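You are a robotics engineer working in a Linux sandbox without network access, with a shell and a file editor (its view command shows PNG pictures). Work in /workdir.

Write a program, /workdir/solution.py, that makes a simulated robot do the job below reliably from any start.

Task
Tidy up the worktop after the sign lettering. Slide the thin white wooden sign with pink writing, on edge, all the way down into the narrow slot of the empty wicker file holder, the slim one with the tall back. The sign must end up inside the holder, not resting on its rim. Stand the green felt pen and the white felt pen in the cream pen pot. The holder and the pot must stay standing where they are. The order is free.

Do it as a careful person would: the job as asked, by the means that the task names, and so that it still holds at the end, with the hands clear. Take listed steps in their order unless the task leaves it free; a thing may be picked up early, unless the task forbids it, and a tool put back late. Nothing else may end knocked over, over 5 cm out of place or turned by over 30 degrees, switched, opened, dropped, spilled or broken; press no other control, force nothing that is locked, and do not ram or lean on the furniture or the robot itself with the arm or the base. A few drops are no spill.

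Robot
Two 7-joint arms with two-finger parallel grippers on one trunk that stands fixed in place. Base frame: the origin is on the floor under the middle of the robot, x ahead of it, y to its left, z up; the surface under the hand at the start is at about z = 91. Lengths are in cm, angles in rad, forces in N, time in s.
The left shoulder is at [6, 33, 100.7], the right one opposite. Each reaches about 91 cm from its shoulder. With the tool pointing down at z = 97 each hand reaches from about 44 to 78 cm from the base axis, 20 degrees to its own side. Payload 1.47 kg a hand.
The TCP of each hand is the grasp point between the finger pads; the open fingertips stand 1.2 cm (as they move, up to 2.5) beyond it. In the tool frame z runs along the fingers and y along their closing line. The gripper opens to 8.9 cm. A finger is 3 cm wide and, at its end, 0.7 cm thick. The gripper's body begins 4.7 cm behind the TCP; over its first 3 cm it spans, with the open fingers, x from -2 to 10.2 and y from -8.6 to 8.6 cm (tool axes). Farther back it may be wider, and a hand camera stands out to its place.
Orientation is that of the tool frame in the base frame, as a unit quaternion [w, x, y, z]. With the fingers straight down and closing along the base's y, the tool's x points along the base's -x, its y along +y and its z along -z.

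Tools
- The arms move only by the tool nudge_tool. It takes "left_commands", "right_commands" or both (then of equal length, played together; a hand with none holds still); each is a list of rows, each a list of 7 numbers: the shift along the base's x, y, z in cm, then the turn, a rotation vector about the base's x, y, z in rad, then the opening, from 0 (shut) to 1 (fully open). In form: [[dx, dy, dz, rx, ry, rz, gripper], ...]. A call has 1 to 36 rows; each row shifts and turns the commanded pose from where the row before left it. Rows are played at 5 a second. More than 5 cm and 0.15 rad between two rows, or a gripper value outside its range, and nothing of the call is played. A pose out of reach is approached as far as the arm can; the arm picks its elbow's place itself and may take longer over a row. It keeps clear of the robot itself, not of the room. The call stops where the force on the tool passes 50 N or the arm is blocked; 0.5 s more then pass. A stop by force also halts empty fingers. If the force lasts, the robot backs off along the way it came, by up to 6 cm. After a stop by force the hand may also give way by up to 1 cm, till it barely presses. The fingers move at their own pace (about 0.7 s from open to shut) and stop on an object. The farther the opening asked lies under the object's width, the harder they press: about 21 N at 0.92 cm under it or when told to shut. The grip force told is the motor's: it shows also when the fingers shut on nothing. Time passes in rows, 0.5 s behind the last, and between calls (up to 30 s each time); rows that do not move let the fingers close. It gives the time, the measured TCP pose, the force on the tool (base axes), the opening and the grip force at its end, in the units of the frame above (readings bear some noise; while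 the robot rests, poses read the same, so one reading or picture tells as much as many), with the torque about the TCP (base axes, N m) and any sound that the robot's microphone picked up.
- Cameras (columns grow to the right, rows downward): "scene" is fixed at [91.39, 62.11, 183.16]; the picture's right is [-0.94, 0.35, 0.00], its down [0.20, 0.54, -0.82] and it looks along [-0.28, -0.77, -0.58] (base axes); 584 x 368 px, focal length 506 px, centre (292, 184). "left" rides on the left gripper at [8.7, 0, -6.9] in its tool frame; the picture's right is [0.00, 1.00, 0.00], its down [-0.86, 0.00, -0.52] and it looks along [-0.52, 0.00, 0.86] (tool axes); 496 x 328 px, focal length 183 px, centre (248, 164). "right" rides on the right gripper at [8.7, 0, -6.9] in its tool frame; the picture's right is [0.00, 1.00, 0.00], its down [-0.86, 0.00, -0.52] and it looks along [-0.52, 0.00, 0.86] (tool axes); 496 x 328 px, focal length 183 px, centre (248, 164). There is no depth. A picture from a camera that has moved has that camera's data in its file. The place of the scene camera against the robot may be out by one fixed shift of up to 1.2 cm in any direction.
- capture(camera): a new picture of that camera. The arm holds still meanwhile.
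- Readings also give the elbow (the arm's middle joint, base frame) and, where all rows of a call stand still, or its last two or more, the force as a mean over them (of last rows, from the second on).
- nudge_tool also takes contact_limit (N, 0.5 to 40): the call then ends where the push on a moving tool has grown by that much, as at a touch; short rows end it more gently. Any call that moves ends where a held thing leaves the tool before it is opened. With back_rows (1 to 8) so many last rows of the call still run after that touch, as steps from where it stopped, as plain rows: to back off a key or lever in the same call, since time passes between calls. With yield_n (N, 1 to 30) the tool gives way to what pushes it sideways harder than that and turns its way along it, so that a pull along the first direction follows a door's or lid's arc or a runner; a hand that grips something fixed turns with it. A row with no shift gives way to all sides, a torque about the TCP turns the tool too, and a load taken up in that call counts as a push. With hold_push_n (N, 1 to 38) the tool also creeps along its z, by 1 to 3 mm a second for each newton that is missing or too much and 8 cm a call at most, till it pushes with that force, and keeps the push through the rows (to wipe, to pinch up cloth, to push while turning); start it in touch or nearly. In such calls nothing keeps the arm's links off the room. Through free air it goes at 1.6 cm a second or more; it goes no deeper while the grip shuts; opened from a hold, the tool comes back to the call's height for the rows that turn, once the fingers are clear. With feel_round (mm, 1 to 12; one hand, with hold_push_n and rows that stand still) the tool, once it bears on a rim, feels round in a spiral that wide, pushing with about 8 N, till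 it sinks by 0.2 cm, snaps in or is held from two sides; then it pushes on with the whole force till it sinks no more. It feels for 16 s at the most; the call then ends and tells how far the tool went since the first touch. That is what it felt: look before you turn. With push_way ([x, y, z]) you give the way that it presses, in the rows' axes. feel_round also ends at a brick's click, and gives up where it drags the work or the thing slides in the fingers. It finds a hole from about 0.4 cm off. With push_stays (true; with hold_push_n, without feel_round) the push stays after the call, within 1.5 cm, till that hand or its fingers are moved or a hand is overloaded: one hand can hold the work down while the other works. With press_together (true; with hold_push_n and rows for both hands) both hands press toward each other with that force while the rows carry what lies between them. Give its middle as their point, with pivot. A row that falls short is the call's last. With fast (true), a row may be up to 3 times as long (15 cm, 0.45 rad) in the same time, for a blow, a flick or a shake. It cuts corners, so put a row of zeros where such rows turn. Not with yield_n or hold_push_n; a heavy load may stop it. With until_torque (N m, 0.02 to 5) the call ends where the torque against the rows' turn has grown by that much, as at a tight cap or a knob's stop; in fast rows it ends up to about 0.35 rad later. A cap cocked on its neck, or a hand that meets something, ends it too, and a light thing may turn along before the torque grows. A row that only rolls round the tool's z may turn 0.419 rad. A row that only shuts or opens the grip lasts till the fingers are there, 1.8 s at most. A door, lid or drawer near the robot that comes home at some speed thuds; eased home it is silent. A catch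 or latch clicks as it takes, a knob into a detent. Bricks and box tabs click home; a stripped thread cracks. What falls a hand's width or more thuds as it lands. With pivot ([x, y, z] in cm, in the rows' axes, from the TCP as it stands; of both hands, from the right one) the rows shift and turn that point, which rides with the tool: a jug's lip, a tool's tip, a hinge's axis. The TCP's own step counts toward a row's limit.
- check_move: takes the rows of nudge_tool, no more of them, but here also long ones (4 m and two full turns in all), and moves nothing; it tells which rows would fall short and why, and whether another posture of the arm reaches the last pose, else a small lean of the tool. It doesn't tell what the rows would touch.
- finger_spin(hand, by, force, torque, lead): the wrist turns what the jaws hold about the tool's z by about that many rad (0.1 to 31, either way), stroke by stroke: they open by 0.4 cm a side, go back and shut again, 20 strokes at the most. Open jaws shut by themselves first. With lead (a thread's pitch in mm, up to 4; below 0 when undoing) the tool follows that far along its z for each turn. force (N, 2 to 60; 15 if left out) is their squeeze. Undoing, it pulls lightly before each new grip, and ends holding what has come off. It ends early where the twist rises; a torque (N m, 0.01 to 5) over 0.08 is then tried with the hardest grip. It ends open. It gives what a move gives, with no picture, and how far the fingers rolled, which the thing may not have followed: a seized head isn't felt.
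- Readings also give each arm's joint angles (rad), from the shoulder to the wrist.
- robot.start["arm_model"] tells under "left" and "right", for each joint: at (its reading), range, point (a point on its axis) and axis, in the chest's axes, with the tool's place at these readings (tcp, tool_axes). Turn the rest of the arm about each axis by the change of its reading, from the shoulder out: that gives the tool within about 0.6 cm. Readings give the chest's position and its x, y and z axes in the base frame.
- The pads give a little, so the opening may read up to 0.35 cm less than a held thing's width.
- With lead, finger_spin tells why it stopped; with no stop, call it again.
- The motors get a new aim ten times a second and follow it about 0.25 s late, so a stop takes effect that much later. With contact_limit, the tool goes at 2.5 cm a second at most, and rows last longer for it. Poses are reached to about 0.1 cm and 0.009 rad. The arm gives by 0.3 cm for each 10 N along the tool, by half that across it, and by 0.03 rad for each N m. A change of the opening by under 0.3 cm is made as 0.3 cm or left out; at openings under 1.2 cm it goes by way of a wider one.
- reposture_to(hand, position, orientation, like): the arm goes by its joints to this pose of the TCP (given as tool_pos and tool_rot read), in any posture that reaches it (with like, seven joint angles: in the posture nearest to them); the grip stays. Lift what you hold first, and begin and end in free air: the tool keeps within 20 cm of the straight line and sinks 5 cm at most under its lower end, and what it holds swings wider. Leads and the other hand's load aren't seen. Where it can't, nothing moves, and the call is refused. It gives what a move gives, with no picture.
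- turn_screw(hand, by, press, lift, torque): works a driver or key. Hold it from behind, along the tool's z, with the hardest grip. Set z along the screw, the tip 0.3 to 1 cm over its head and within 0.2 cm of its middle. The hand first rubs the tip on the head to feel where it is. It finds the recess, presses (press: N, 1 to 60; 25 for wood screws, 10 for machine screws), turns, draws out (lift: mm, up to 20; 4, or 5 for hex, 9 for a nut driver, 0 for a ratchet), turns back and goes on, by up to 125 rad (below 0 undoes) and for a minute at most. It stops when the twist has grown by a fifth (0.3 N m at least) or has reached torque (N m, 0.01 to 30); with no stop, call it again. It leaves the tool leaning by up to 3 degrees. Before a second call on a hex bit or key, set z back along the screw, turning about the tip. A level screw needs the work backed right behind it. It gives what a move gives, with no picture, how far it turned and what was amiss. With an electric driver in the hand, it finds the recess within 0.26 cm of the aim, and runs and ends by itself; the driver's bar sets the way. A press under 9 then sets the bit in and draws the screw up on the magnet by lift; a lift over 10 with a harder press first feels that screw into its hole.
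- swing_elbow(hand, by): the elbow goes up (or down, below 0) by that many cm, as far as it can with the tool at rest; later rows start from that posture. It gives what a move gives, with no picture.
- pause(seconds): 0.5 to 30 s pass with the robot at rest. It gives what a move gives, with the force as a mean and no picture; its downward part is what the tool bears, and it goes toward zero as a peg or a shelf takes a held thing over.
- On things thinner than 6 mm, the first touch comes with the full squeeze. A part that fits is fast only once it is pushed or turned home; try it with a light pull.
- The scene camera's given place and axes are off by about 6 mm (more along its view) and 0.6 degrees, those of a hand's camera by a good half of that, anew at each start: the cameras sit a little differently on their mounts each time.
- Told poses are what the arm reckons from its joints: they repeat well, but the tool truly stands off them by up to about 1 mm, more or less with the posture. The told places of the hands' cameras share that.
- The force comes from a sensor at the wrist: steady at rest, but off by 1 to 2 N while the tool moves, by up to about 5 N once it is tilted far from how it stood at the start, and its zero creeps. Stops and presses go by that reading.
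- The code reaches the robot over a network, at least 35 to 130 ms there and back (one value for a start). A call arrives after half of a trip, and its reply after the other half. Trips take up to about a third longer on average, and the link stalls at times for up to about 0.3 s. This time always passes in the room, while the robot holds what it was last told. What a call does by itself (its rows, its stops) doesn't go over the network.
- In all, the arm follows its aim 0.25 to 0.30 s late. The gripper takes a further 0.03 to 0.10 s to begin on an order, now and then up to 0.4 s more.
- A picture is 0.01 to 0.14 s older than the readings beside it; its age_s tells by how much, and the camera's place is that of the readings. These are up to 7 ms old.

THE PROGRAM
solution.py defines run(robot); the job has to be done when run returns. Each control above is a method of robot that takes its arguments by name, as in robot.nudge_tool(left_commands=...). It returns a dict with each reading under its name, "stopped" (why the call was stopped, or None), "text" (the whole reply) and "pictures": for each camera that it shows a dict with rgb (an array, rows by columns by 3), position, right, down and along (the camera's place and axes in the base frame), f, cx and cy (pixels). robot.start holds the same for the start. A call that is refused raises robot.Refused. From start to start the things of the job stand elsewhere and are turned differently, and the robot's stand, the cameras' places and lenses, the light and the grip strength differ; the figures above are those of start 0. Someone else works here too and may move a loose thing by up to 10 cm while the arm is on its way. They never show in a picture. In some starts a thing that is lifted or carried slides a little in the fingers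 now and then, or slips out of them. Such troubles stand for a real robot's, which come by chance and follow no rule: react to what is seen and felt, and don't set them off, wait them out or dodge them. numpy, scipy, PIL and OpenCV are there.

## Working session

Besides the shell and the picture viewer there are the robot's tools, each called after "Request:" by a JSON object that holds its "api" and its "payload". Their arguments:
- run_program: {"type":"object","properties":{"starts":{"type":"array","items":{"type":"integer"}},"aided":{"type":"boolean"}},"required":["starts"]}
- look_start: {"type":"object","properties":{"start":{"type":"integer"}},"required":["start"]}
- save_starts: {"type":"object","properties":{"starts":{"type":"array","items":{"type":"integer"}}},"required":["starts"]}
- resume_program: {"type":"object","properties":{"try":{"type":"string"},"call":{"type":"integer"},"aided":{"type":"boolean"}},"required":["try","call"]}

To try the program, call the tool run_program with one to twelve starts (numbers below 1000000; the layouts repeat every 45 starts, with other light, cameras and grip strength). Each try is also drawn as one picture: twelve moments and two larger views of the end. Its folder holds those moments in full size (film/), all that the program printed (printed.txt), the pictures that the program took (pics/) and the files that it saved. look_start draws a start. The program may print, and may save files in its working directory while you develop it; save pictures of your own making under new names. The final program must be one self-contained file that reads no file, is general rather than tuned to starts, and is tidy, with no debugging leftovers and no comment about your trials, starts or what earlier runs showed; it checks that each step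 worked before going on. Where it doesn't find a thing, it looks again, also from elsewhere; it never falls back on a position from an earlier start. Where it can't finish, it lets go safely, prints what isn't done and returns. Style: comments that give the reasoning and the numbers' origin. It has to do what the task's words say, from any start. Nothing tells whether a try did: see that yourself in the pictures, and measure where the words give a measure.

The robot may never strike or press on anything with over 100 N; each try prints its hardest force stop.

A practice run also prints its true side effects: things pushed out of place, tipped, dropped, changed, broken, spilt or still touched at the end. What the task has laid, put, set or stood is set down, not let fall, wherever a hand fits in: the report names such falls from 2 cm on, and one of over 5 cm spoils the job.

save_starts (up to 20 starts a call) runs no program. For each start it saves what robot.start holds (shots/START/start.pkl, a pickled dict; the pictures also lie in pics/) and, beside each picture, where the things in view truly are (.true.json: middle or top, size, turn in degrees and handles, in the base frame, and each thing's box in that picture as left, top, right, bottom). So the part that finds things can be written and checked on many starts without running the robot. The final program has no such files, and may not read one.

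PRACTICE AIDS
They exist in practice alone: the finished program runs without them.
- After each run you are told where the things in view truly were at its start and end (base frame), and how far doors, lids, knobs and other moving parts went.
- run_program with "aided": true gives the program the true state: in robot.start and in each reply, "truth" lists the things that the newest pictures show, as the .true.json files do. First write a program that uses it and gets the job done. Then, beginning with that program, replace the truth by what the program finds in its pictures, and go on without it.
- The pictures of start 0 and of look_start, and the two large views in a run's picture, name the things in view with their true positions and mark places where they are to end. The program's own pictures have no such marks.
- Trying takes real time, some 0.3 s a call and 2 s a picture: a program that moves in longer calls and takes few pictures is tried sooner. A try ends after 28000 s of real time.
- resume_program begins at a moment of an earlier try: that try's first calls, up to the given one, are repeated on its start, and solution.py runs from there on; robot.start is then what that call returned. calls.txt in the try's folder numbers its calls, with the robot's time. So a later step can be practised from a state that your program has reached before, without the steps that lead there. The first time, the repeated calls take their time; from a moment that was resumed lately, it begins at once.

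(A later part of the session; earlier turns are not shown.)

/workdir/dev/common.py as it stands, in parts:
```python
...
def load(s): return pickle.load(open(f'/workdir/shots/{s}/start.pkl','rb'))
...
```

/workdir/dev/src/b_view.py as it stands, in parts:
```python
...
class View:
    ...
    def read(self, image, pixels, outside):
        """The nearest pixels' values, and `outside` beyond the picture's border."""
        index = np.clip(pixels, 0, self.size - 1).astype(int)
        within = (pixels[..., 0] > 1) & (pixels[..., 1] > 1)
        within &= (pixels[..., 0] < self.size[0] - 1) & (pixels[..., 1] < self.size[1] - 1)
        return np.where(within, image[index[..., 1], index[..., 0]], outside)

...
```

```bash
cd /workdir; cat dev/src/e_robot.py dev/src/f_scene.py
```

```text
# ---------------------------------------------------------------- driving the robot

class Arms:
    """The robot's controls, with the latest readings and what each hand is told to do."""

    def __init__(self, robot):
        self.robot, self.readings = robot, robot.start
        self.asked = dict.fromkeys(HANDS, FULL_OPEN)
        self.holding = None  # the hand that holds something
        self.mounts = {name: np.zeros(6) for name in ("scene",) + HANDS}

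    def joints(self, hand):
        return np.array(self.readings[hand + "_joint angles"], float)

    def width(self, hand):
        return float(self.readings[hand + "_opening"])

    def tool(self, hand):
        w, x, y, z = self.readings[hand + "_tool_rot"]
        pose = shift(self.readings[hand + "_tool_pos"])
        pose[:3, :3] = Rotation.from_quat([x, y, z, w]).as_matrix()
        return pose

    def view(self, name, picture=None):
        if picture is None:
            picture = self.robot.capture(camera=name)["pictures"][name]
        balls = [arm_balls(hand, self.joints(hand), hand_balls(self.width(hand))) for hand in HANDS]
        return View(name, picture, self.mounts, [np.concatenate(part) for part in zip(*balls)])

    def views(self):
        return [self.view(name) for name in self.mounts]

    def _call(self, control, **arguments):
        """Runs a control and tells why it was stopped, if it was."""
        try:
            self.readings = getattr(self.robot, control)(**arguments)
        except self.robot.Refused as refusal:
            raise Trouble(f"{control} was refused: {refusal}") from None
        # The thinnest grip reads 0.4 cm, and fingers that are told to shut do so once the thing is gone.
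        if self.holding and self.width(self.holding) < 0.15:
            self.holding = None
            raise Trouble("it slipped out of the fingers")
        return self.readings["stopped"]

    def wait(self, seconds):
        self._call("pause", seconds=seconds)

    def set_fingers(self, hand, width):
        self.asked[hand] = width
        self._call("nudge_tool", **{hand + "_commands": [[0.0] * 6 + [width / FULL_OPEN]] * 3})

    def straight(self, hand, goal, step=1.5, touch=None):
        """A straight move in rows of `step` cm. With `touch` (N) it ends at a touch; tells if it was stopped."""
        way, spin = difference(self.tool(hand), goal)
        count = int(max(np.linalg.norm(way) / step, np.linalg.norm(spin) / (0.05 * step))) + 1
        row = (np.r_[way, spin] / count).tolist() + [self.asked[hand] / FULL_OPEN]
        options = {"contact_limit": touch} if touch else {}
        for done in range(0, count, 36):
            if self._call("nudge_tool", **{hand + "_commands": [row] * min(count - done, 36)}, **options):
                return True
        return False

    def along(self, hand, way):
        """Goes through postures in steps so short that the arm keeps to the line between them.

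        A load moves at most 4 cm a step, which keeps it too slow to be flung far if it slips.
        """
        for start, end in zip(way, way[1:]):
            count = int(np.abs(end - start).max() / 0.6) + 1
            if hand == self.holding:
                passed = tool_at(hand, np.linspace(start, end, 11))[:, :3, 3]
                count = int(max(np.abs(end - start).max() / 0.3, np.linalg.norm(np.diff(passed, axis=0), axis=1).sum() / 4)) + 1
            for q in np.linspace(start, end, count + 1)[1:]:
                pose = tool_at(hand, q)
                x, y, z, w = Rotation.from_matrix(pose[:3, :3]).as_quat().tolist()
                stopped = self._call("reposture_to", hand=hand, position=pose[:3, 3].tolist(),
                                     orientation=[w, x, y, z], like=q.tolist())
                if stopped:
                    raise Trouble(f"the {hand} arm was stopped: {stopped}")


# ---------------------------------------------------------------- what is where

VESSELS = {"green pen": "pot", "white pen": "pot", "sign": "holder"}  # the job: what goes where
REDS = ("red pen 1", "red pen 2")  # these stand in the pot already

# How a thing can rest: its pose then, the heights at which to cut through it, and how far it may lean (rad).
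Stance = namedtuple("Stance", "pose heights lean")
UPRIGHT = np.eye(4)
STANCES = {
    HOLDER: [Stance(UPRIGHT, (2, 10, 18, 27), 0)],
    POT: [Stance(UPRIGHT, (2, 8), 0)],
    PEN: [Stance(shift((0, 0, PEN_RADIUS)) @ turn(Y, np.pi / 2), (PEN_RADIUS,), 0)],
    # Fallen, the sign lies flat on its writing, or on its back, propped up 12 degrees by the hanger, or leans on a thing.
    SIGN: [Stance(UPRIGHT, (1.5, 4, 7), 0),
           Stance(shift((0, 4.25, BOARD[Y])) @ turn(X, np.pi / 2), (0.5,), 0),
           Stance(shift((0, -4.25, BOARD[Y])) @ turn(X, np.radians(-78)), (0.7, 1.3, 1.9), 0)]
          + [Stance(shift((0, 0, 0.15)) @ turn(X, lean), (1, 3, 5), 0.3) for lean in (-0.7, -0.3, 0.3, 0.7)],
}
# Likely slides and turns of a held thing between the pads, in the tool's axes.
IN_HAND = np.array([0.5, 0.1, 0.5, 0.03, 0.2, 0.05])


def shape_of(name):
    return {"holder": HOLDER, "pot": POT, "sign": SIGN}.get(name, PEN)


def colour_of(name):
    return {"holder": "pale", "pot": "pale", "sign": "white"}.get(name, name.split()[0])


def disc(radius, step, z):
    """A grid of points that fills a level circle."""
    points = np.stack(np.meshgrid(*[np.arange(-radius, radius + step / 2, step)] * 2, [z]), -1).reshape(-1, 3)
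    return points[np.linalg.norm(points[:, :2], axis=1) <= radius + step / 4]


def settle(views, name, pose, others, play, lean=0):
    """Fits a thing that rests on the worktop, free to slide by about `play` cm and to turn."""
    pivot = shift(pose[:3, 3]) @ turn(Z, np.arctan2(pose[Y, X], pose[X, X]))
    freedom = np.array([play, play, 0, lean, 0, play / 10])
    return fit(views, shape_of(name), colour_of(name), pose, others, freedom, pivot)[:2]


class Scene:
    def __init__(self):
        self.poses = {}  # where each thing was last seen
        self.stowed = set()  # the things known to be in their vessels
        self.handled = set()  # the things that have been lifted
        self.bare = np.zeros((0, 2))  # places that are surely bare worktop
        self.inland = np.zeros(floor_grid(1.0).shape[:2])  # how far each place lies from the worktop's edge

    def map_worktop(self, speckles, views):
        """Takes the worktop to be the bare patches, the things, and all gaps under 24 cm wide between them."""
        self.bare = speckles[filled(views, "pale", np.c_[speckles, np.full(len(speckles), TOP)], self.things()) < 0.1]
        grid = floor_grid(1.0)[..., :2]
        known = KDTree(np.vstack([self.bare] + [pose[:2, 3] for pose in self.poses.values()] + [(0, 0)]))
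        wide = np.pad(grid, ((13, 13), (13, 13), (0, 0)), "reflect", reflect_type="odd")
        inland = distance_transform_edt(known.query(wide)[0] < 12)[13:-13, 13:-13] - 9  # patches reach 3 cm out
        self.inland = np.minimum(inland, 100 - np.linalg.norm(grid, axis=-1))  # out of reach is as bad as the floor

    def risk(self, points):
        """How likely a thing that falls from points is to be lost: it scatters more from higher up."""
        inland = map_coordinates(self.inland, (points - floor_grid(1.0)[0, 0])[:, :2].T, order=1, mode="nearest")
        return np.exp(np.minimum(-inland / (4 + 0.4 * (points[:, Z] - TOP).clip(0)), 1))

    def things(self, without=()):
        return [(shape_of(name), pose) for name, pose in self.poses.items() if name not in without]

    def boxes(self, without=()):
        return [part for shape, pose in self.things(without) for part in thing_boxes(shape, pose)]

    def contents(self, vessel):
        """Names of the things that are in a vessel."""
        return [name for name in self.poses if VESSELS.get(name, "pot") == vessel and (name in self.stowed or name in REDS)]

    def find(self, name, views, near=False):
        """Looks for a thing on the worktop, everywhere or near where it was; tells whether it is there.

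        A thing shows more than 0.7 of its outline in clear pictures, and chance likenesses under 0.5.
        """
        shape, old = shape_of(name), self.poses.get(name)
        others = self.things([name] + self.contents(name))
        found = []
        if old is not None:
            pose, share = settle(views, name, old, others, 0.5)
            found.append((share + 0.07, pose))  # where pictures leave a doubt, it has not moved
        # The sign falls over only when it is handled.
        for stance in STANCES[shape] if name in self.handled else STANCES[shape][:1]:
            for guess in guesses(views, shape, colour_of(name), stance, others, old if near else None):
                pose, share = settle(views, name, guess, others, 2, stance.lean)
                found.append((share - stance.lean / 5, pose))
        share, pose = max(found, key=lambda result: result[0])
        note('find', name, share, pose, np.array([f[0] for f in found[:1] + sorted(found[1:], key=lambda f: -f[0])[:2]]))
        if share < 0.55:
            return False
        if old is not None and shape is PEN and pose[:3, Z] @ old[:3, Z] < 0:
            pose = pose @ turn(X, np.pi)  # keeps the ends' names
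        self.poses[name] = shift(pose[:3, 3]) if shape is POT else pose
        return True

    def find_in_pot(self, name, views):
        """Tries all lines from the pot's floor through its mouth for a pen; tells whether it is there."""
        pot = self.poses["pot"][:3, 3]
        feet, mouth = pot + disc(2.8, 0.8, POT_FLOOR), pot + disc(3.3, 0.3, POT_HEIGHT)
        feet, mouth = np.repeat(feet, len(mouth), 0), np.tile(mouth, (len(feet), 1))
        lines = feet[:, None] + unit(mouth - feet)[:, None] * np.array([6, 8, 9.8, 11, 12, 12.8, 13.6])[:, None]

        def in_sight(eye):
            """Not behind the wall, and not in line with the rim, which looks like a white streak itself."""
            depth = pot[Z] + POT_HEIGHT - lines[..., Z:]
            at_rim = lines + (eye - lines) * depth / (eye[Z] - lines[..., Z:]).clip(0.1)
            out = np.linalg.norm((at_rim - pot)[..., :2], axis=-1)
            return (out < 3.3) | ((out > 4.6) & (depth[..., 0] < 0))

        others = self.things([name, "pot"] + self.contents("pot"))
        score = streaks(views, colour_of(name), lines, 1.1, (POT, self.poses["pot"]), others, in_sight)
        for other in set(self.contents("pot")) - {name}:
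            score[(PEN.gap(place(inverse(self.poses[other]), lines[:, 3:])) < 0.4).any(1)] = 0
        best = score.argmax()
        if score[best] < 0.25:
            note('inpot', name, score[best])
            return False
        weights = np.maximum(score - 0.8 * score[best], 0) * (np.linalg.norm(mouth - mouth[best], axis=1) < 0.8)
        foot, through = np.average(feet, 0, weights), np.average(mouth, 0, weights)
        self.poses[name] = aim(foot, through - foot, (0, 1, 0)) @ shift((0, 0, PEN_HALF))
        note('inpot', name, score[best], self.poses[name])
        return True

    def find_in_holder(self, views):
        """Looks into the slot for the board's top edge, as deep as it is when the sign stands or leans on the floor."""
        poses = np.array([self.poses["holder"] @ shift((x, 0, z)) @ turn(Z, np.radians(yaw))
                          for x in np.arange(-3.9, 4, 0.3) for z in (0, HOLDER_FLOOR) for yaw in range(66, 115, 3)])
        lines = place(poses, [(x, 0, BOARD[Z]) for x in range(-7, 8)])

        def in_sight(eye):
            sight = lines[..., None, :] + unit(eye - lines)[..., None, :] * np.arange(0.5, 30)[:, None]
            return np.all([box_gap(wall, sight).min(-1) > 0.6 for wall in thing_boxes(HOLDER, self.poses["holder"])], 0)

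        score = streaks(views, "white", lines, 0.8, (HOLDER, self.poses["holder"]), [], in_sight)
        note('inholder', score.max())
        return score.max() > 0.4

    def in_vessel(self, name, views):
        if VESSELS[name] not in self.poses:
            return False
        return self.find_in_holder(views) if name == "sign" else self.find_in_pot(name, views)

    def survey(self, views, carried=None):
        """Finds all things anew, and which of them are stowed; returns the names of those that do not show."""
        for name in ("holder", "pot"):
            if not self.find(name, views):
                self.poses.pop(name, None)
        for name in REDS:
            self.poses.pop(name, None)
        for name in ("sign",) + REDS + ("green pen", "white pen"):
            if name in REDS:
                if "pot" in self.poses:
                    self.find_in_pot(name, views)
            elif name != carried and not (name in self.stowed and self.in_vessel(name, views)):
                if name in self.stowed:
                    self.stowed.remove(name)
                    self.poses.pop(name, None)
                if not self.find(name, views):
                    self.poses.pop(name, None)
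                    if name in self.handled and self.in_vessel(name, views):
                        self.stowed.add(name)
        return {"holder", "pot", *VESSELS} - self.poses.keys() - self.stowed

    def confirm(self, name, views):
        """Measures a thing again and returns how it has to be moved from where it was thought to be.

        More than 1.2 cm is beyond the errors of measuring, so someone has moved it.
        """
        old = self.poses[name]
        if not self.find(name, views, near=True):
            raise Trouble(f"the {name} does not show where it was")
        distance, angle = apart(old, self.poses[name])
        if distance > 1.2 or angle > 0.15:
            raise Trouble(f"the {name} has been moved by {distance:.0f} cm")
        return self.poses[name] @ inverse(old)

    def confirm_hold(self, name, views, pads):
        """Measures a thing that hangs in the fingers; it may have slid or swung between the pads."""
        old, others = self.poses[name], self.things([name])
        found = []
        for slide, swing in [(0, 0), (1.5, 0), (-1.5, 0)] + [(0, sign * 0.2 * k) for k in range(1, 8) for sign in (1, -1)]:
            guess = pads @ shift((slide, 0, 0)) @ turn(Y, swing) @ inverse(pads) @ old
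            pose, share, _ = fit(views, shape_of(name), colour_of(name), guess, others, IN_HAND, pads)
            found.append((share + (0.07 if slide == swing == 0 else 0), pose))
            if found[0][0] > 0.62:
                break
        share, pose = max(found, key=lambda result: result[0])
        corners = shape_of(name).corners[0]
        slid = np.linalg.norm(place(pose, corners) - place(old, corners), axis=1).max()
        note('hold', name, share, pose, len(found), slid)
        if slid > 0.5 and share > 0.25:  # less is within the errors of measuring
            self.poses[name] = pose

    def goals(self, name):
        vessel = VESSELS[name]
        if vessel not in self.poses:
            raise Stuck(f"the {vessel} was not found")
        if name == "sign":
            return slot_places(self.poses[vessel])
        return pot_places(self.poses[vessel], [self.poses[pen] for pen in self.contents(vessel)])

    def rests(self, name, stance):
        """Places on bare worktop to set a thing down in a stance; first those near it and far from the edge."""
        shape, chance = shape_of(name), np.random.default_rng(0)
        if not len(self.bare):
            return []
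        spots = np.unique(self.bare.round(), axis=0)
        middles = np.c_[chance.choice(spots, 400), np.full(400, TOP)]
        poses = shift(middles) @ turn(Z, chance.uniform(0, 2 * np.pi, 400)) @ stance
        balls, ground = thing_balls(shape, np.eye(4)), KDTree(spots)
        # Bare patches are 6 cm wide and 4 cm apart.
        good = ground.query(place(poses, balls[:, :3])[..., :2])[0].max(1) < 3
        good &= room(poses, balls, self.boxes([name]) + [MAST]) > 3
        costs = 0.03 * apart(poses, self.poses[name])[0] + 6 * self.risk(middles + (0, 0, LIFT))
        return [Place(poses[i], raised(poses[i], LIFT), costs[i]) for i in np.argsort(costs) if good[i]]
```

```bash
cd /workdir; cat dev/src/g_job.py dev/src/z_dev.py
```

```text
# ---------------------------------------------------------------- the job

def lookout(hand, x, y, z, yaw, pitch):
    """A tool pose `pitch` degrees up from straight down, camera on top; given for the left arm."""
    side = 1 if hand == "left" else -1
    return shift((x, side * y, z)) @ turn(Z, np.radians(side * yaw)) @ turn(Y, np.radians(180 - pitch)) @ turn(Z, np.pi)


# Lookouts high over the things: from the side, from the front, and from where an idle arm waits.
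# Their turns differ widely, which the calibration needs.
PARK = (38, 44, 135, -40, 70)
LOOKOUTS = ((44, 24, 127, 90, 10), (48, 16, 132, 0, 55), PARK)
ELSEWHERE = ((64, 22, 134, -10, 45), (56, 42, 132, 10, 30), PARK)
WORKTOP = box(np.eye(4), (20, -200, 0), (200, 200, TOP))
UNSEEN = box(np.eye(4), (20, -200, 0), (200, 200, TOP + BACK_TOP))  # where anything might stand
TRIES = 9  # for each thing; being stuck counts as three


class Job:
    def __init__(self, robot):
        self.arms, self.scene = Arms(robot), Scene()
        self.grips = {name: sign_grips() if name == "sign" else pen_grips() for name in VESSELS}
        self.carried = self.grip = None  # name of the held thing, and the grip on it as last measured
        self.balked = []  # places that a thing would not go down to

    # -------- moving and looking

    def obstacles(self, hand, without=(), parked=False):
        other = OTHER[hand]
        q = postures(other, lookout(other, *PARK))[0] if parked else self.arms.joints(other)
        return arm_boxes(other, q) + self.scene.boxes(without)

    def track(self):
        """Moves the carried thing's known pose along with the hand."""
        if self.arms.holding:
            self.scene.poses[self.carried] = self.arms.tool(self.arms.holding) @ inverse(self.grip.pose)

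    def travel(self, hand, goal):
        """Takes an arm to a posture. A carried thing keeps low and well inside the worktop's edge, in case it slips."""
        balls, without, load = hand_balls(self.arms.width(hand)), [], None
        if self.arms.holding == hand:
            load = thing_balls(shape_of(self.carried), inverse(self.grip.pose))
            balls, without = np.vstack([balls, load]), [self.carried]

        def toll(tools):
            if load is None:
                return np.zeros(len(tools))
            return 12 * self.scene.risk(place(tools, load[:, :3]).mean(1))

        floor = WORKTOP if "holder" in self.scene.poses else UNSEEN
        way = route(hand, self.arms.joints(hand), goal, balls, self.obstacles(hand, without) + [floor], toll)
        self.arms.along(hand, way)
        self.track()

    def go_to(self, hand, spot):
        pose = lookout(hand, *spot)
        if apart(self.arms.tool(hand), pose)[0] > 1:
            self.travel(hand, postures(hand, pose)[0])

    def tour(self, lookouts):
        """Pictures from each free hand at the lookouts, and from the scene camera; the arms end parked."""
        views = []
        for hand in sorted(HANDS, key=lambda h: abs(self.arms.tool(h)[Y, 3])):
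            if hand == self.arms.holding:
                views.append(self.arms.view(hand))
                continue
            for spot in lookouts:
                try:
                    self.go_to(hand, spot)
                    views.append(self.arms.view(hand))
                except Trouble as trouble:
                    print(f"A lookout is left out: {trouble}.")
        return views + [self.arms.view("scene")]

    def survey(self, views):
        carried = self.carried if self.arms.holding else None
        if self.scene.survey(views, carried):
            self.scene.survey(views + self.tour(ELSEWHERE), carried)

    def begin(self):
        """Lifts both hands over the things, calibrates the cameras and finds everything."""
        arms = self.arms
        views = [arms.view(name, picture) for name, picture in arms.robot.start["pictures"].items()]
        for hand in HANDS:
            tool = arms.tool(hand)
            arms.straight(hand, raised(tool, max(TOP + BACK_TOP + 5 - tool[Z, 3], 0)), 3)
            arms.set_fingers(hand, 0)
        views += self.tour(LOOKOUTS)
        speckles = calibrate(views, arms.mounts)
        self.survey(views)
        self.scene.map_worktop(speckles, views)

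    # -------- planning

    def ways(self, name, places, holds, taking):
        """The visits to the places for each (hand, grip) that has any."""
        obstacles = {hand: self.obstacles(hand, [name], parked=True) for hand in HANDS}
        found = {}
        for hand, grip in holds if places else ():
            balls = hand_balls(grip.gaping if taking else grip.loose)
            if some := visits(hand, grip, places, balls, obstacles[hand]):
                found[hand, grip] = some
        return found

    def holds(self, name):
        return list(itertools.product(HANDS, self.grips[name]))

    def plan(self, name, takes, indirect):
        """The easiest move into the thing's vessel, and True.

        If no grip serves at both ends and `indirect` allows it: the easiest move to a
        bare place from which another grip does, and False.
        """
        goals = self.scene.goals(name)
        for balked in self.balked:
            goals = [goal._replace(cost=goal.cost + 3 * np.allclose(goal.low, balked, atol=0.7)) for goal in goals]
        if move := easiest(takes, self.ways(name, goals, takes, False)):
            return move, True
        puts, found = self.ways(name, goals, self.holds(name), False) if indirect else {}, []
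        for rest in self.scene.rests(name, STANCES[shape_of(name)][0].pose) if takes and puts else ():
            onward = easiest(self.ways(name, lifts(shape_of(name), rest.low), puts, True), puts)
            if onward and (move := easiest(takes, self.ways(name, [rest], takes, False))):
                found.append((move.cost + onward.cost, move))
                if len(found) == 8:
                    break
        if not found:
            raise Stuck("no grip serves to bring it there")
        return min(found, key=lambda result: result[0])[1], False

    # -------- taking and putting

    def measure_hold(self, views):
        hand = self.arms.holding
        self.track()
        tool = self.arms.tool(hand)
        self.scene.confirm_hold(self.carried, views, tool @ shift((0, 0, fingertip(self.arms.width(hand)) - 1)))
        self.grip = self.grip.at(inverse(self.scene.poses[self.carried]) @ tool)

    def take(self, name, move):
        arms, scene, hand, grip = self.arms, self.scene, move.hand, move.grip
        scene.poses[name] = move.take.place.low
        self.go_to(OTHER[hand], PARK)
        arms.set_fingers(hand, grip.gaping)
        self.travel(hand, move.take.back)
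        scene.confirm(name, arms.views())
        goal = scene.poses[name] @ grip.pose
        try:
            if arms.straight(hand, goal @ shift((0, 0, -3))) or arms.straight(hand, goal, 0.5, 4):
                grip.cost += 1
                raise Trouble("the fingers met something on the way to it")
            scene.confirm(name, arms.views())  # someone may have moved it while the fingers came
            arms.set_fingers(hand, 0)
            note('shut', name, arms.width(hand), arms.readings[hand + '_contact_force'])
            if abs(arms.width(hand) - grip.held) > 0.23 + 0.1 * grip.held:
                grip.cost += 1
                raise Trouble(f"the fingers shut to {arms.width(hand):.1f} cm, not to {grip.held}")
        except Trouble:
            arms.set_fingers(hand, grip.gaping)
            arms.straight(hand, drawn_back(goal))
            raise
        arms.holding, self.carried, self.grip = hand, name, grip
        scene.handled.add(name)
        arms.straight(hand, raised(goal, LIFT), 0.8)

    def lower(self, goal):
        """Lowers the held thing toward a pose until it touches; tells how high above that pose it is then."""
        arms, hand = self.arms, self.arms.holding
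        tool = goal @ self.grip.pose
        # The force reads up to 2 N wrong in motion, so the last stretch, with the finer limit, is slow.
        touched = arms.straight(hand, raised(tool, 0.7), 0.5, 2.5) or arms.straight(hand, raised(tool, -1.2), 0.12, 1.5)
        self.track()
        note('down', self.carried, touched, self.scene.poses[self.carried], arms.tool(hand)[:3, 3] - tool[:3, 3], arms.readings[hand + '_contact_force'])
        return arms.tool(hand)[Z, 3] - tool[Z, 3] if touched else -np.inf

    def let_go(self):
        hand, self.arms.holding, self.carried = self.arms.holding, None, None
        self.arms.set_fingers(hand, self.grip.loose)
        self.arms.straight(hand, drawn_back(self.arms.tool(hand)), 0.8)

    def put(self, visit, vessel):
        """Sets the held thing down in a vessel, or on the worktop if that is None."""
        arms, scene, hand, name = self.arms, self.scene, self.arms.holding, self.carried
        self.travel(hand, visit.high)
        views, planned = arms.views(), self.grip.pose
        self.measure_hold(views)
        distance, angle = apart(planned, self.grip.pose)
        if distance > 2.5 or angle > 0.2:
            raise Trouble("it has slid in the fingers")
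        moved = scene.confirm(vessel, views) if vessel else np.eye(4)
        high = moved @ visit.place.high @ self.grip.pose
        arms.straight(hand, high, 0.8)
        height = self.lower(moved @ visit.place.low)
        try:
            if abs(height) > 1:
                self.balked.append(visit.place.low)
                raise Trouble("it did not come to rest at the right depth")
            if vessel:  # on the worktop beside a vessel that has been moved, the touch would feel the same
                scene.confirm(vessel, arms.views())
        except Trouble:
            arms.straight(hand, high, 0.8)
            raise
        self.let_go()

    def stow(self, name, indirect):
        """Brings a thing one move nearer to its vessel, from the worktop or from the hand."""
        arms, scene = self.arms, self.scene
        if not arms.holding:
            if name not in scene.poses:
                raise Stuck("it was not found")
            takes = self.ways(name, lifts(shape_of(name), scene.poses[name]), self.holds(name), True)
            move = self.plan(name, takes, indirect)[0]
            note('plan', move.cost, move.hand, move.grip.held, move.grip.pose[:3, 2], move.take.back, move.put.high)
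            self.take(name, move)
        hand = arms.holding
        self.measure_hold(arms.views())
        move, final = self.plan(name, {(hand, self.grip): [Visit(None, 0, arms.joints(hand), None)]}, True)
        note('plan2', move.cost, final, move.put.high, move.put.place.low[:3, 3])
        self.put(move.put, VESSELS[name] if final else None)
        if final:
            scene.stowed.add(name)
        else:
            self.survey(self.tour(LOOKOUTS))

    def set_aside(self):
        """Sets the held thing down on bare worktop: the way it rests if the arm can do that, else the way it hangs."""
        hand, name, shape = self.arms.holding, self.carried, shape_of(self.carried)
        hanging = shift(-self.scene.poses[name][:3, 3]) @ self.scene.poses[name]
        hanging = raised(hanging, -place(hanging, np.concatenate(shape.corners))[:, Z].min())
        for stance in (STANCES[shape][0].pose, hanging):
            for rest in self.scene.rests(name, stance):
                if ways := self.ways(name, [rest], [(hand, self.grip)], False):
                    return self.put(min(ways[hand, self.grip], key=lambda visit: visit.cost), None)
        raise Trouble("there is no place to set it down")

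    def recover(self, afresh):
        """After a trouble: lets things settle, gets the hands clear of them and looks at everything again.

        To begin `afresh`, what is still held is set aside first.
        """
        arms, scene, name = self.arms, self.scene, self.carried
        arms.wait(1.5)
        self.track()
        if arms.holding and afresh:
            self.set_aside()
        for hand in HANDS:
            if hand != arms.holding and arms.tool(hand)[Z, 3] < TOP + 20:
                arms.straight(hand, raised(arms.tool(hand), LIFT), 0.8, 4)
        if name and not arms.holding:
            self.carried = None
            del scene.poses[name]
            scene.find(name, arms.views())  # so that the arms keep off it on their way
        self.survey(self.tour(LOOKOUTS))

    def work(self):
        """Stows the things in turn. One that gives trouble waits for the others, unless it is in the hand."""
        tries, troubles = Counter(), 0  # the troubles in a row
        while waiting := [name for name in VESSELS if name not in self.scene.stowed and tries[name] < TRIES]:
            name = self.carried or min(waiting, key=tries.__getitem__)
            if name not in waiting:
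                return
            try:
                if troubles:
                    self.recover(afresh=troubles % 3 == 0)
                    name = self.carried or name
                if name not in self.scene.stowed:
                    self.stow(name, tries[name] > 0 or len(waiting) == 1)
                if len(self.scene.stowed) == len(VESSELS):
                    self.survey(self.tour(LOOKOUTS))  # which takes out of `stowed` what does not show in its vessel
                tries[name], troubles = tries[name] + 1, 0
            except Trouble as trouble:
                print(f"The {name}: {trouble}.")
                note('TROUBLE', name)
                weight = 3 if isinstance(trouble, Stuck) else 1
                tries[name], troubles = tries[name] + weight, troubles + weight

    def finish(self):
        """Leaves the hands empty and clear of the things."""
        arms = self.arms
        for _ in range(3):
            try:
                if arms.holding:
                    self.set_aside()
                for hand in HANDS:
                    self.go_to(hand, PARK)
                return
            except Trouble as trouble:
                print(f"In finishing: {trouble}.")
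        if arms.holding:
            arms.straight(arms.holding, raised(arms.tool(arms.holding), -40), 0.5, 2.5)
            self.let_go()


def run(robot):
    job = Job(robot)
    try:
        job.begin()
        job.work()
    except Trouble as trouble:
        print(f"Stopped: {trouble}.")
    job.finish()
    for name, vessel in VESSELS.items():
        if name not in job.scene.stowed:
            print(f"Not done: the {name} is not in the {vessel}.")
    note('RESULT', job.scene.stowed)


# ---- development harness (not part of the final program)
import pickle, time, traceback
np.set_printoptions(precision=2, suppress=True, linewidth=220)
_S = {'truth': [], 't': 0, 'log': [], 'calls': 0, 'st': None}
def _fmt(a):
    if isinstance(a, np.ndarray) and a.shape == (4, 4):
        return f"<{a[:3,3]} x{a[:3,0]} z{a[:3,2]}>"
    return f"{a:.2f}" if isinstance(a, float) else str(a)
def _tr(kind):
    return [f"{t['centre']} y{t['yaw']} t{t['tilt']}" for t in _S['truth'] if t['name'] == kind and 'centre' in t]
def note(*a):
    line = f"[{_S['calls']}|{_S['t']:.0f}] " + ' '.join(_fmt(x) for x in a)
    if len(a) > 1 and isinstance(a[1], str) and _S['truth']:
        kind = {'sign': 'wooden plaque', 'holder': 'leaflet basket', 'pot': 'pen pot'}.get(a[1], 'felt pen')
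        P = [x for x in a if isinstance(x, np.ndarray) and x.shape == (4, 4)]
        T = [t for t in _S['truth'] if t['name'] == kind and 'centre' in t]
        if P and T:
            c = place(P[0], [{'sign': (0, 1.675, 7.66), 'holder': (0, 0, 14.8), 'pot': (0, 0, 5)}.get(a[1], (0, 0, 0))])[0]
            t = min(T, key=lambda t: np.linalg.norm(c - t['centre']))
            line += f"  ERR {c - t['centre']} true yaw {t['yaw']} tilt {t['tilt']}"
        elif T: line += f"  TRUE {_tr(kind)}"
    print(line, flush=True)
class _Proxy:
    def __init__(s, r): s._r = r; s.start = r.start; s.Refused = r.Refused; _S['st'] = r.start; _S['truth'] = r.start.get('truth', [])
    def __getattr__(s, n):
        def f(**k):
            _S['calls'] += 1
            out = getattr(s._r, n)(**k)
            _S['truth'] = out.get('truth', _S['truth']); _S['t'] = out.get('t', _S['t'])
            if n == 'capture': _keep(k['camera'], out['pictures'][k['camera']])
            elif 't' in out:
                _S['st'] = out
                if out.get('stopped'): print('   stopped:', out['stopped'][:110])
            return out
        return f
def _keep(name, pic):
    _S['log'].append(dict(name=name, pic=pic, truth=_S['truth'], call=_S['calls'], st={k: v for k, v in _S['st'].items() if k not in ('pictures', 'arm_model', 'truth', 'text')}))
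_run = run
def run(robot):
    p = _Proxy(robot); t = time.process_time()
    for c, pic in robot.start['pictures'].items(): _keep(c, pic)
    try: _run(p)
    except Exception: print(traceback.format_exc()[-900:])
    finally: pickle.dump(_S['log'], open('log.pkl', 'wb'))
    print('cpu', round(time.process_time() - t), 'pics', len(_S['log']), ' ' * 1500, '.')
```

```bash
cd /workdir; ls runs | tail -20; ls runs/022_start3 runs/022_start3/film; cat dev/lib.py dev/layouts.py dev/t13.py dev/t26.py dev/pr.sh dev/ed.py; nproc; free -g
```

```text
017_start21
017_start25
017_start26
017_start27
017_start37
017_start40
017_start7
017_start9
018_start16
019_start16
020_start2
020_start42
020_start6
021_start6
022_start1
022_start2
022_start3
022_start34
022_start40
022_start6
runs/022_start3:
calls.txt
film
film.png
log.pkl
mounts.pkl
pics
printed.txt
solution.py

runs/022_start3/film:
00_0s.png
01_23s.png
02_45s.png
03_69s.png
04_90s.png
05_112s.png
06_134s.png
07_159s.png
08_197s.png
09_225s.png
10_254s.png
11_295s.png
import sys,glob,time; sys.path.insert(0,'/workdir/dev')
from common import truth,load,grid,pickle,Image
for _f in sorted(glob.glob('/workdir/dev/src/[a-w]_*.py')): exec(compile(open(_f).read(),_f,'exec'))
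np.set_printoptions(precision=2,suppress=True,linewidth=200)
def rballs(st):
    b=[arm_balls(h,st[h+'_joint angles'],hand_balls(st[h+'_opening'])) for h in HANDS]
    return np.vstack([x[0] for x in b]),np.concatenate([x[1] for x in b])
def views_of(run):
    L=pickle.load(open(run+'/log.pkl','rb')); mounts={c:np.zeros(6) for c in('scene','left','right')}
    return [View(e['name'],e['pic'],mounts,rballs(e['st'])) for e in L],mounts,L
def save(ims,n): Image.fromarray(grid([np.clip(i,0,255).astype(np.uint8) for i in ims],n)).save('/workdir/dev/m.png')
def cached(run):
    import os
    V,M,L=views_of(run); f=run+'/mounts.pkl'
    if os.path.exists(f): M.update(pickle.load(open(f,'rb')))
    else: calibrate(V[:10],M); pickle.dump(M,open(f,'wb'))
    return V,M,L
def xyyaw(T): return np.r_[T[:2,3],np.degrees(np.arctan2(T[1,0],T[0,0]))]
def tpose(t): return shift([t[0],t[1],91])@turn(Z,np.radians(t[2]))
def wrap(a): return (a+180)%360-180
def overlay(v,things,k=2,centre=None,size=(160,120)):
    if centre is None: x0,y0,w,h=0,0,*v.size
    else: u=v.project(np.array(centre,float)); w,h=size; x0,y0=u[0]-w/2,u[1]-h/2
    im=cv2.warpAffine(v.rgb.astype(np.uint8),np.array([[k,0,-k*x0+(k-1)/2],[0,k,-k*y0+(k-1)/2]],float),(int(w*k),int(h*k)),flags=cv2.INTER_CUBIC)
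    for shape,pose in things:
        p,_,_=shape.outline(pose,v.camera()[:3,3])
        for u in (v.project(p)-[x0,y0])*k-.5:
            if abs(u).max()<1e4: cv2.circle(im,tuple((u*16).astype(int)),12,(255,0,255),-1,cv2.LINE_AA,4)
    return im
def note(*a): pass
EXTRA={4:(81.15,-2.13,65.4),11:(90.2,17.05,54.4),21:(78.07,1.27,-98.3),25:(73.1,-39.6,-137.2),26:(88.4,15.55,-82.3),27:(84.2,20.8,-58.5),40:(84.9,2.0,112.1),7:(91.2,29.9,158.)}
def layout(s):
    t=dict(truth(s)); t.setdefault('holder',EXTRA.get(s)); t.setdefault('pot',{15:(74.9,-2.5,0),19:(87.1,-1.25,0)}.get(s))
    w=dict(holder=tpose(t['holder']),pot=tpose(t['pot']),sign=tpose(t['sign'])@shift([0,-1.675,0]))
    for k in(1,-1): w['red%d'%k]=w['pot']@shift([1.61*(k>0),-1.61*(k<0),7.5])
    a,b=sorted(t['lying'],key=lambda p:p[1])
    w['green']=tpose((a[0],a[1],a[2]+90))@STANCES[PEN][0].pose; w['white']=tpose((b[0],b[1],b[2]+90))@STANCES[PEN][0].pose
    return w
def pose(p,yaw,pitch): return shift(p)@turn(Z,np.radians(yaw))@turn(Y,np.radians(180-pitch))@turn(Z,np.pi)
_Q=postures('left',pose((38,44,135),-40,70)); PARK=_Q[strain(_Q).argmin()]
exec(open('/workdir/dev/lib.py').read()); exec(open('/workdir/dev/layouts.py').read())
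class FR:
    start={'left_joint angles':PARK,'right_joint angles':PARK}
exec(open('/workdir/dev/src/g_job.py').read())
def job_of(s):
    w=layout(s); j=Job(FR()); j.scene.poses={'holder':w['holder'],'pot':shift(w['pot'][:3,3]),'sign':w['sign'],'green pen':w['green'],'white pen':w['white'],REDS[0]:w['red1'],REDS[1]:w['red-1']}
    g=floor_grid(4.).reshape(-1,3); e=w['green'][1,3]-5
    g=g[(g[:,1]>e+3.5)&(g[:,1]<e+62)&(g[:,0]>w['green'][0,3]-8)]
    j.scene.bare=g[np.min([box_gap(b,g) for b in j.scene.boxes()],0)>5][:,:2]
    return j
if __name__=='__main__':
  for s in map(int,sys.argv[1:]):
    j=job_of(s); S=j.scene; out=[]
    for n in('green pen','white pen','sign'):
      for leg in range(2):
        t=time.time()
        try:
            m,final=j.plan(n,j.ways(n,lifts(shape_of(n),S.poses[n]),j.holds(n),True),True); S.poses[n]=m.put.place.low
            out.append(f"{n[:5]} {m.cost:.1f} {m.hand[0]}{m.grip.held if n=='sign' else ''}{'' if final else ' REST'} {time.time()-t:.0f}s")
            if final: S.stowed.add(n); break
        except Trouble as e: out.append(f'{n[:5]} NONE'); break
    print(s,' | '.join(out),flush=True)
exec(open('/workdir/dev/lib.py').read())
# in-pot search on the first and the last tour of runs, against the truth
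for run in sys.argv[1:]:
    V,M,L=cached(run); S=Scene(); S.survey(V[:10])
    for tag,idx in(('first',range(10)),('last',range(len(V)-7,len(V)))):
        vs=[V[i] for i in idx]; T={tuple(t['centre']):t for i in list(idx)[-7:] for t in L[i]['truth'] if t['name']=='felt pen' and 'centre' in t and t['centre'][2]>95}
        S.stowed=set(); out=[]; got=[]
        def note(*a): got.append(a)
        for n in REDS+('green pen','white pen'): S.poses.pop(n,None)
        t0=time.time()
        for n in REDS+('green pen','white pen'):
            ok=S.find_in_pot(n,vs); a=got[-1]
            if ok:
                S.stowed.add(n); c=a[3][:3,3]; t=min(T.values(),key=lambda t:np.linalg.norm(c-t['centre'])) if T else dict(centre=c*0,tilt=0)
                out.append(f"{n[0]} {a[2]:.2f} e{np.linalg.norm(c-t['centre']):.1f} t{np.degrees(np.arccos(a[3][2,2])):.0f}/{min(t['tilt'],180-t['tilt'])}")
            else: out.append(f"{n[0]} ({a[2]:.2f})")
        print(run[5:],tag,' | '.join(out),f'{time.time()-t0:.1f}s')
        S.find_in_holder(vs); print('      holder %.2f'%got[-1][1])
#!/bin/sh
# print the newest run's log for a start
d=$(ls -d /workdir/runs/*_start$1 | tail -1); echo $d; sed 's/  */ /g' $d/printed.txt | grep -v -E "${2:-^NOTHING}" | cut -c1-${3:-210}
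def sub(f,a,b,n=1):
    s=open('/workdir/dev/src/'+f).read(); assert s.count(a)>=1,(f,a); open('/workdir/dev/src/'+f,'w').write(s.replace(a,b,n))
def between(f,a,b,new):
    s=open('/workdir/dev/src/'+f).read(); i=s.index(a); j=s.index(b,i) if b else len(s); open('/workdir/dev/src/'+f,'w').write(s[:i]+new+s[j:])
2
               total        used        free      shared  buff/cache   available
Mem:               3           0           3           0           0           3
Swap:              0           0           0
```

View /workdir/start0/pics/000_scene.png

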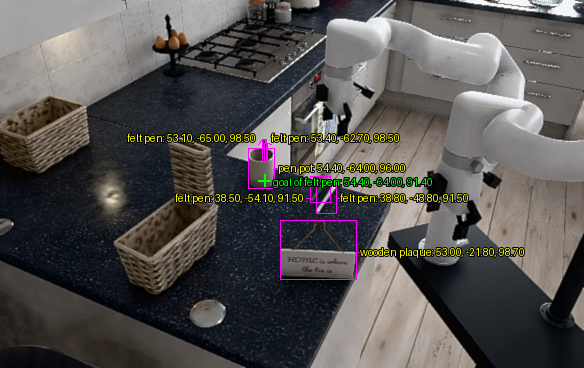

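```bash
cd /workdir; sh dev/pr.sh 3 'find (holder|pot|sign)|inpot' 230 | head -30; cat > dev/t28.py <<'E'
exec(open('/workdir/dev/lib.py').read())
for run in sys.argv[1:]:
    L=pickle.load(open(run+'/log.pkl','rb')); last=None; print(run)
    pot=None
    for e in L:
        for t in e['truth']:
            if t['name']=='pen pot' and 'centre' in t: pot=np.array(t['centre'])
        P=[t for t in e['truth'] if t['name']=='felt pen' and 'centre' in t and t['centre'][2]>95 and pot is not None and np.linalg.norm((t['centre']-pot)[:2])<5]
        s=' | '.join(f"{np.round(t['centre']-pot,1)[:3]} t{min(t['tilt'],180-t['tilt']):.0f}" for t in P)
        if s!=last and len(P)>=2 and e['name']=='scene': print('  ',e['call'],s); last=s
E
python dev/t28.py runs/022_start3 runs/022_start1 runs/022_start34 runs/022_start40 runs/020_start42 runs/019_start16 runs/022_start6 runs/022_start2
```

```text
/workdir/runs/022_start3
[41|48] find green pen 0.95 <[ 60.6 -15.85 91.55] x[-0. 0. -1.] z[-0.01 1. 0. ]> [0.95 0.94 0.75] ERR [0.1 0.15 0.05] true yaw 0.0 tilt 89
[41|48] find white pen 0.95 <[ 57.09 -12.21 91.55] x[-0. 0. -1.] z[-0. 1. 0.]> [0.95 0.95 0.81] ERR [ 0.09 -0.11 0.05] true yaw 0.0 tilt 89
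[41|48] plan 1.71 right 1.00 [ 0.97 0. -0.25] [0.02 0.25 0.06 1.65 0.25 1.24 1.57] [ 0.41 0.25 -0.04 1.84 0.39 -0.35 -0.43]
[50|65] find green pen 0.89 <[ 60.61 -15.96 91.55] x[-0. 0. -1.] z[ 0.01 -1. -0. ]> [0.89 0.83 0.82] ERR [0.11 0.04 0.05] true yaw 0.0 tilt 89
[55|69] find green pen 0.71 <[ 60.71 -16.01 91.55] x[ 0. 0. -1.] z[-0. -1. -0.]> [0.71 0.64 0.61] ERR [ 0.21 -0.01 0.05] true yaw 0.0 tilt 89
[56|71] shut green pen 1.08 [-0.3, 0.2, 0.0] TRUE ['[60.5, -16.0, 91.6] y1.0 t90', '[57.0, -12.1, 91.5] y0.0 t89', '[77.8, -15.3, 98.5] y52.0 t0', '[80.1, -15.0, 98.5] y52.0 t0']
[60|73] hold green pen 0.73 <[ 60.65 -15.88 96.46] x[-0. -0.01 -1. ] z[ 0.01 -1. 0.01]> 1 0.16 ERR [ 0.05 0.02 -0.04] true yaw 1.0 tilt 90
[60|73] plan2 1.00 True [ 0.41 0.25 -0.04 1.84 0.39 -0.35 -0.43] [ 77.02 -12.31 98.45]
[77|90] hold green pen 0.84 <[ 77.15 -12.16 113.88] x[0.96 0.26 0.06] z[-0.09 0.09 0.99]> 1 0.21 ERR [ 0.15 -0.06 0.08] true yaw 103.0 tilt 7
 stopped: stopped in row 9 (right hand): the force on the tool changed by as much as was asked; the commanded pose now l
[80|101] down green pen True <[ 77.06 -12.45 98.53] x[0.96 0.26 0.06] z[-0.08 0.09 0.99]> [-0. -0.14 0.08] [-1.2, 0.6, 1.8] ERR [ 0.06 -0.05 0.03] true yaw 103.0 tilt 7
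[85|105] plan 4.70 right 1.00 [ 0.97 0. -0.25] [-0.12 0.15 0.29 1.79 0.22 1.17 1.65] [ 0.15 0.19 0.11 1.92 0.01 -0.33 -0.03]
[93|112] find white pen 0.89 <[ 57.15 -12.33 91.55] x[-0. 0. -1.] z[ 0. -1. -0.]> [0.89 0.82 0.8 ] ERR [ 0.15 -0.23 0.05] true yaw 0.0 tilt 89
[98|116] find white pen 0.87 <[ 57.16 -12.25 91.55] x[-0. 0. -1.] z[ 0.01 -1. -0. ]> [0.87 0.81 0.8 ] ERR [ 0.16 -0.15 0.05] true yaw 0.0 tilt 89
[99|118] shut white pen 1.08 [0.2, -0.1, 0.2] TRUE ['[76.6, -12.4, 98.5] y101.0 t10', '[57.1, -12.1, 91.5] y0.0 t89', '[77.8, -15.3, 98.5] y52.0 t0', '[80.1, -15.0, 98.5] y52.0 t0']
[103|120] hold white pen 0.81 <[ 57.14 -12.23 96.65] x[ 0. -0.04 -1. ] z[-0. -1. 0.04]> 1 0.38 ERR [ 0.04 -0.13 0.05] true yaw 0.0 tilt 89
[103|120] plan2 4.14 True [ 0.15 0.19 0.11 1.92 0.01 -0.33 -0.03] [ 76.18 -14.86 98.49]
 stopped: stopped (right hand): the held thing left the tool; the commanded pose is now the measured one
The white pen: it slipped out of the fingers.
[113|132] TROUBLE white pen TRUE ['[78.8, -15.6, 98.0] y96.0 t26', '[71.0, 7.9, 91.5] y97.0 t89', '[80.2, -14.7, 98.5] y52.0 t2', '[80.0, -15.6, 98.1] y57.0 t24']
[117|134] find white pen 0.29 <[ 95.49 -27.68 91.55] x[-0. 0. -1.] z[-0.16 0.99 0. ]> [0.29 0.28 0.17] ERR [ 15.69 -12.28 -6.35] true yaw 43.0 tilt 28
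[146|166] find white pen 0.90 <[70.53 11.14 91.55] x[ 0. -0. -1.] z[ 0.97 -0.26 0. ]> [0.9 0.9 0.57] ERR [ 0.03 -0.26 0.05] true yaw -105.0 tilt 89
The white pen: no grip serves to bring it there.
[146|166] TROUBLE white pen TRUE ['[78.6, -15.2, 97.7] y90.0 t31', '[70.5, 11.4, 91.5] y-105.0 t89']
[177|208] find white pen 0.97 <[70.52 11.15 91.55] x[ 0. -0. -1.] z[ 0.97 -0.26 0. ]> [0.97 0.9 0.9 ] ERR [ 0.02 -0.25 0.05] true yaw -105.0 tilt 89
[177|208] plan 1.90 right 2.70 [ 0. -0.61 -0.79] [ 0.26 0.53 0.3 1.11 0.36 1.08 -0.94] [ 0.38 0.01 0.61 1.57 -0.47 1.08 0.81]
[190|228] shut sign 2.73 [-0.2, -0.1, 0.3] TRUE ['[66.2, 11.9, 98.7] y166.0 t0']
[194|230] hold sign 0.67 <[66.68 12.68 95.61] x[-0.97 0.24 -0. ] z[0.01 0.07 1. ]> 1 0.92 ERR [-0.03 -0.08 -0.02] true yaw 166.0 tilt 4
[194|230] plan2 1.70 True [ 0.14 -0.07 0.82 1.67 -0.47 0.97 0.84] [48.56 12.87 91.6 ]
runs/022_start3
   48 [-1.  -1.3  2.5] t0 | [ 1.3 -1.   2.5] t0
   75 [-1.8  1.9 17.8] t7 | [-1.  -1.3  2.5] t0 | [ 1.3 -1.   2.5] t0
   81 [-1.8  1.6  2.5] t7 | [-1.  -1.3  2.5] t0 | [ 1.3 -1.   2.5] t0
   91 [-2.2  1.6  2.5] t10 | [-1.  -1.3  2.5] t0 | [ 1.3 -1.   2.5] t0
   115 [-0.2 -1.2  1.7] t31 | [0.7 1.8 2.1] t23 | [ 1.  -1.4  1.9] t28
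   212 [-0.2 -1.2  1.7] t31 | [0.7 1.8 2.1] t23
runs/022_start1
   0 [-1.6 -0.3  2.5] t0 | [-0.3  1.6  2.5] t0
   81 [ 2.4 -1.2 18.2] t7 | [-1.6 -0.3  2.5] t0 | [-0.3  1.6  2.5] t0
   87 [ 2.3 -1.2  2.5] t7 | [-1.6 -0.3  2.5] t0 | [-0.3  1.6  2.5] t0
   98 [ 2.3 -1.5  2.5] t8 | [-1.6 -0.3  2.5] t0 | [-0.3  1.6  2.5] t0
   127 [ 2.3 -1.5  2.5] t8 | [ 0.  -2.7 18. ] t2 | [-1.6 -0.3  2.5] t0 | [-0.3  1.6  2.5] t0
   133 [ 2.3 -1.5  2.5] t8 | [ 0.  -2.6  2.5] t2 | [-1.6 -0.3  2.5] t0 | [-0.3  1.6  2.5] t0
   147 [ 2.3 -1.5  2.5] t8 | [-0.3 -2.9  2.5] t6
   174 [ 2.3 -1.5  2.5] t8 | [-0.3 -2.9  2.5] t6 | [-0.3  1.6  2.5] t0 | [-1.6 -0.3  2.5] t0
   212 [ 2.3 -1.5  2.5] t8 | [-0.3 -2.9  2.5] t6
runs/022_start34
   45 [0.3 1.6 2.5] t0 | [ 1.6 -0.3  2.5] t0
   125 [-1.5  0.2 17.7] t13 | [ 1.6 -0.3  2.5] t0
   131 [-2.6  0.3  2.5] t7 | [0.3 1.6 2.5] t0 | [ 1.6 -0.3  2.5] t0
   140 [-2.7  0.3  2.5] t7 | [0.3 1.6 2.5] t0 | [ 1.6 -0.3  2.5] t0
   170 [-2.7  0.3  2.5] t7 | [-0.7 -2.3 17.8] t7 | [ 1.6 -0.3  2.5] t0 | [0.3 1.6 2.5] t0
   176 [-2.7  0.3  2.5] t7 | [-0.8 -2.1  2.5] t7 | [ 1.6 -0.3  2.5] t0 | [0.3 1.6 2.5] t0
   187 [-2.7  0.3  2.5] t7 | [-0.9 -2.5  2.4] t10
   268 [-2.7  0.3  2.5] t7 | [-0.9 -2.5  2.4] t10 | [0.3 1.6 2.5] t0 | [ 1.6 -0.3  2.5] t0
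   307 [-2.7  0.3  2.5] t7 | [-0.9 -2.5  2.4] t10
runs/022_start40
   47 [ 0.2 -1.6  2.5] t0 | [1.6 0.2 2.5] t0
   123 [-2.5  0.1 17.9] t6 | [ 0.2 -1.6  2.5] t0 | [1.6 0.2 2.5] t0
   129 [-2.6  0.2  2.5] t6 | [ 0.2 -1.6  2.5] t0 | [1.6 0.2 2.5] t0
   139 [-2.7  0.2  2.5] t8 | [ 0.2 -1.6  2.5] t0 | [1.6 0.2 2.5] t0
   220 [-2.7  0.2  2.5] t8 | [-0.7  2.6 18. ] t7 | [1.6 0.2 2.5] t0 | [ 0.2 -1.6  2.5] t0
   226 [-2.7  0.2  2.5] t8 | [-0.6  2.7  2.5] t7 | [1.6 0.2 2.5] t0 | [ 0.2 -1.6  2.5] t0
   243 [-2.7  0.2  2.5] t8 | [-1.1  2.6  2.5] t9
   368 [-2.7  0.2  2.5] t8 | [-1.1  2.6  2.5] t9 | [1.6 0.2 2.5] t0 | [ 0.2 -1.6  2.5] t0
   406 [-2.7  0.2  2.5] t8 | [-1.1  2.6  2.5] t9
runs/020_start42
   46 [-0.7 -1.4  2.5] t0 | [-1.4  0.7  2.5] t0
   68 [ 2.2 -0.9 17.8] t10 | [-0.7 -1.4  2.5] t0 | [-1.4  0.7  2.5] t0
   74 [ 2.3 -1.1  2.5] t9 | [-0.7 -1.4  2.5] t0 | [-1.4  0.7  2.5] t0
   86 [ 0.9 -1.7  2.2] t22 | [-0.7 -1.4  2.5] t0 | [-1.4  0.7  2.5] t0
   106 [ 0.9 -1.7  2.2] t22 | [-2.5 -1.5 18. ] t9 | [-0.7 -1.4  2.5] t0 | [-1.4  0.7  2.5] t0
   112 [ 0.8 -1.8  2.1] t22 | [-2.1 -1.8  2.5] t8 | [-0.7 -1.4  2.5] t0 | [-1.4  0.7  2.5] t0
   124 [ 0.5 -1.9  2.1] t23 | [-1.2 -2.3  2.4] t15 | [-1.4  0.7  2.5] t0 | [-0.7 -1.4  2.5] t0
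   182 [ 0.5 -1.9  2.1] t23 | [-1.2 -2.3  2.4] t15
runs/019_start16
   0 [-1.4 -0.8  2.5] t0 | [-0.8  1.4  2.5] t0
   64 [ 2.  -1.8 18.1] t6 | [-1.4 -0.8  2.5] t0 | [-0.8  1.4  2.5] t0
   73 [ 2.1 -1.8  2.5] t9 | [-1.4 -0.8  2.5] t0 | [-0.8  1.4  2.5] t0
   89 [ 2.1 -1.8  2.5] t9 | [-0.5 -2.8 18. ] t3 | [-1.4 -0.8  2.5] t0 | [-0.8  1.4  2.5] t0
   98 [ 2.1 -1.8  2.5] t9 | [-0.6 -2.8  2.5] t4 | [-1.4 -0.8  2.5] t0 | [-0.8  1.4  2.5] t0
   105 [ 2.1 -1.8  2.5] t9 | [-0.6 -2.8  2.5] t4 | [-0.8  1.4  2.5] t0 | [-1.4 -0.8  2.5] t0
   155 [ 2.1 -1.8  2.5] t9 | [-0.6 -2.8  2.5] t4
runs/022_start6
   49 [ 1.6 -0.4  2.5] t0 | [0.4 1.6 2.5] t0
   75 [-1.2 -2.1 17.9] t7 | [ 1.6 -0.4  2.5] t0 | [0.4 1.6 2.5] t0
   81 [-1.2 -2.1  2.5] t7 | [ 1.6 -0.4  2.5] t0 | [0.4 1.6 2.5] t0
   91 [-1.3 -2.3  2.5] t8 | [0.4 1.6 2.5] t0 | [ 1.6 -0.4  2.5] t0
   214 [-1.3 -2.3  2.5] t8 | [-1.8  0.9 17.9] t11 | [0.4 1.6 2.5] t0 | [ 1.6 -0.4  2.5] t0
   220 [-1.3 -2.3  2.5] t8 | [-2.6  0.8  2.5] t7 | [0.4 1.6 2.5] t0 | [ 1.6 -0.4  2.5] t0
   286 [-1.3 -2.3  2.5] t8 | [-2.6  0.8  2.5] t7
runs/022_start2
   0 [-1.4  0.7  2.5] t0 | [0.7 1.4 2.5] t0
   71 [ 1.4 -2.7 17.7] t7 | [-1.4  0.7  2.5] t0 | [0.7 1.4 2.5] t0
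   77 [ 1.2 -2.6  2.5] t7 | [-1.4  0.8  2.5] t0 | [0.8 1.4 2.5] t0
   133 [ 1.2 -2.6  2.5] t7 | [0.8 1.4 2.5] t0 | [-1.4  0.8  2.5] t0
   167 [ 1.2 -2.6  2.5] t7 | [-1.4  0.8  2.5] t0 | [0.8 1.4 2.5] t0
```

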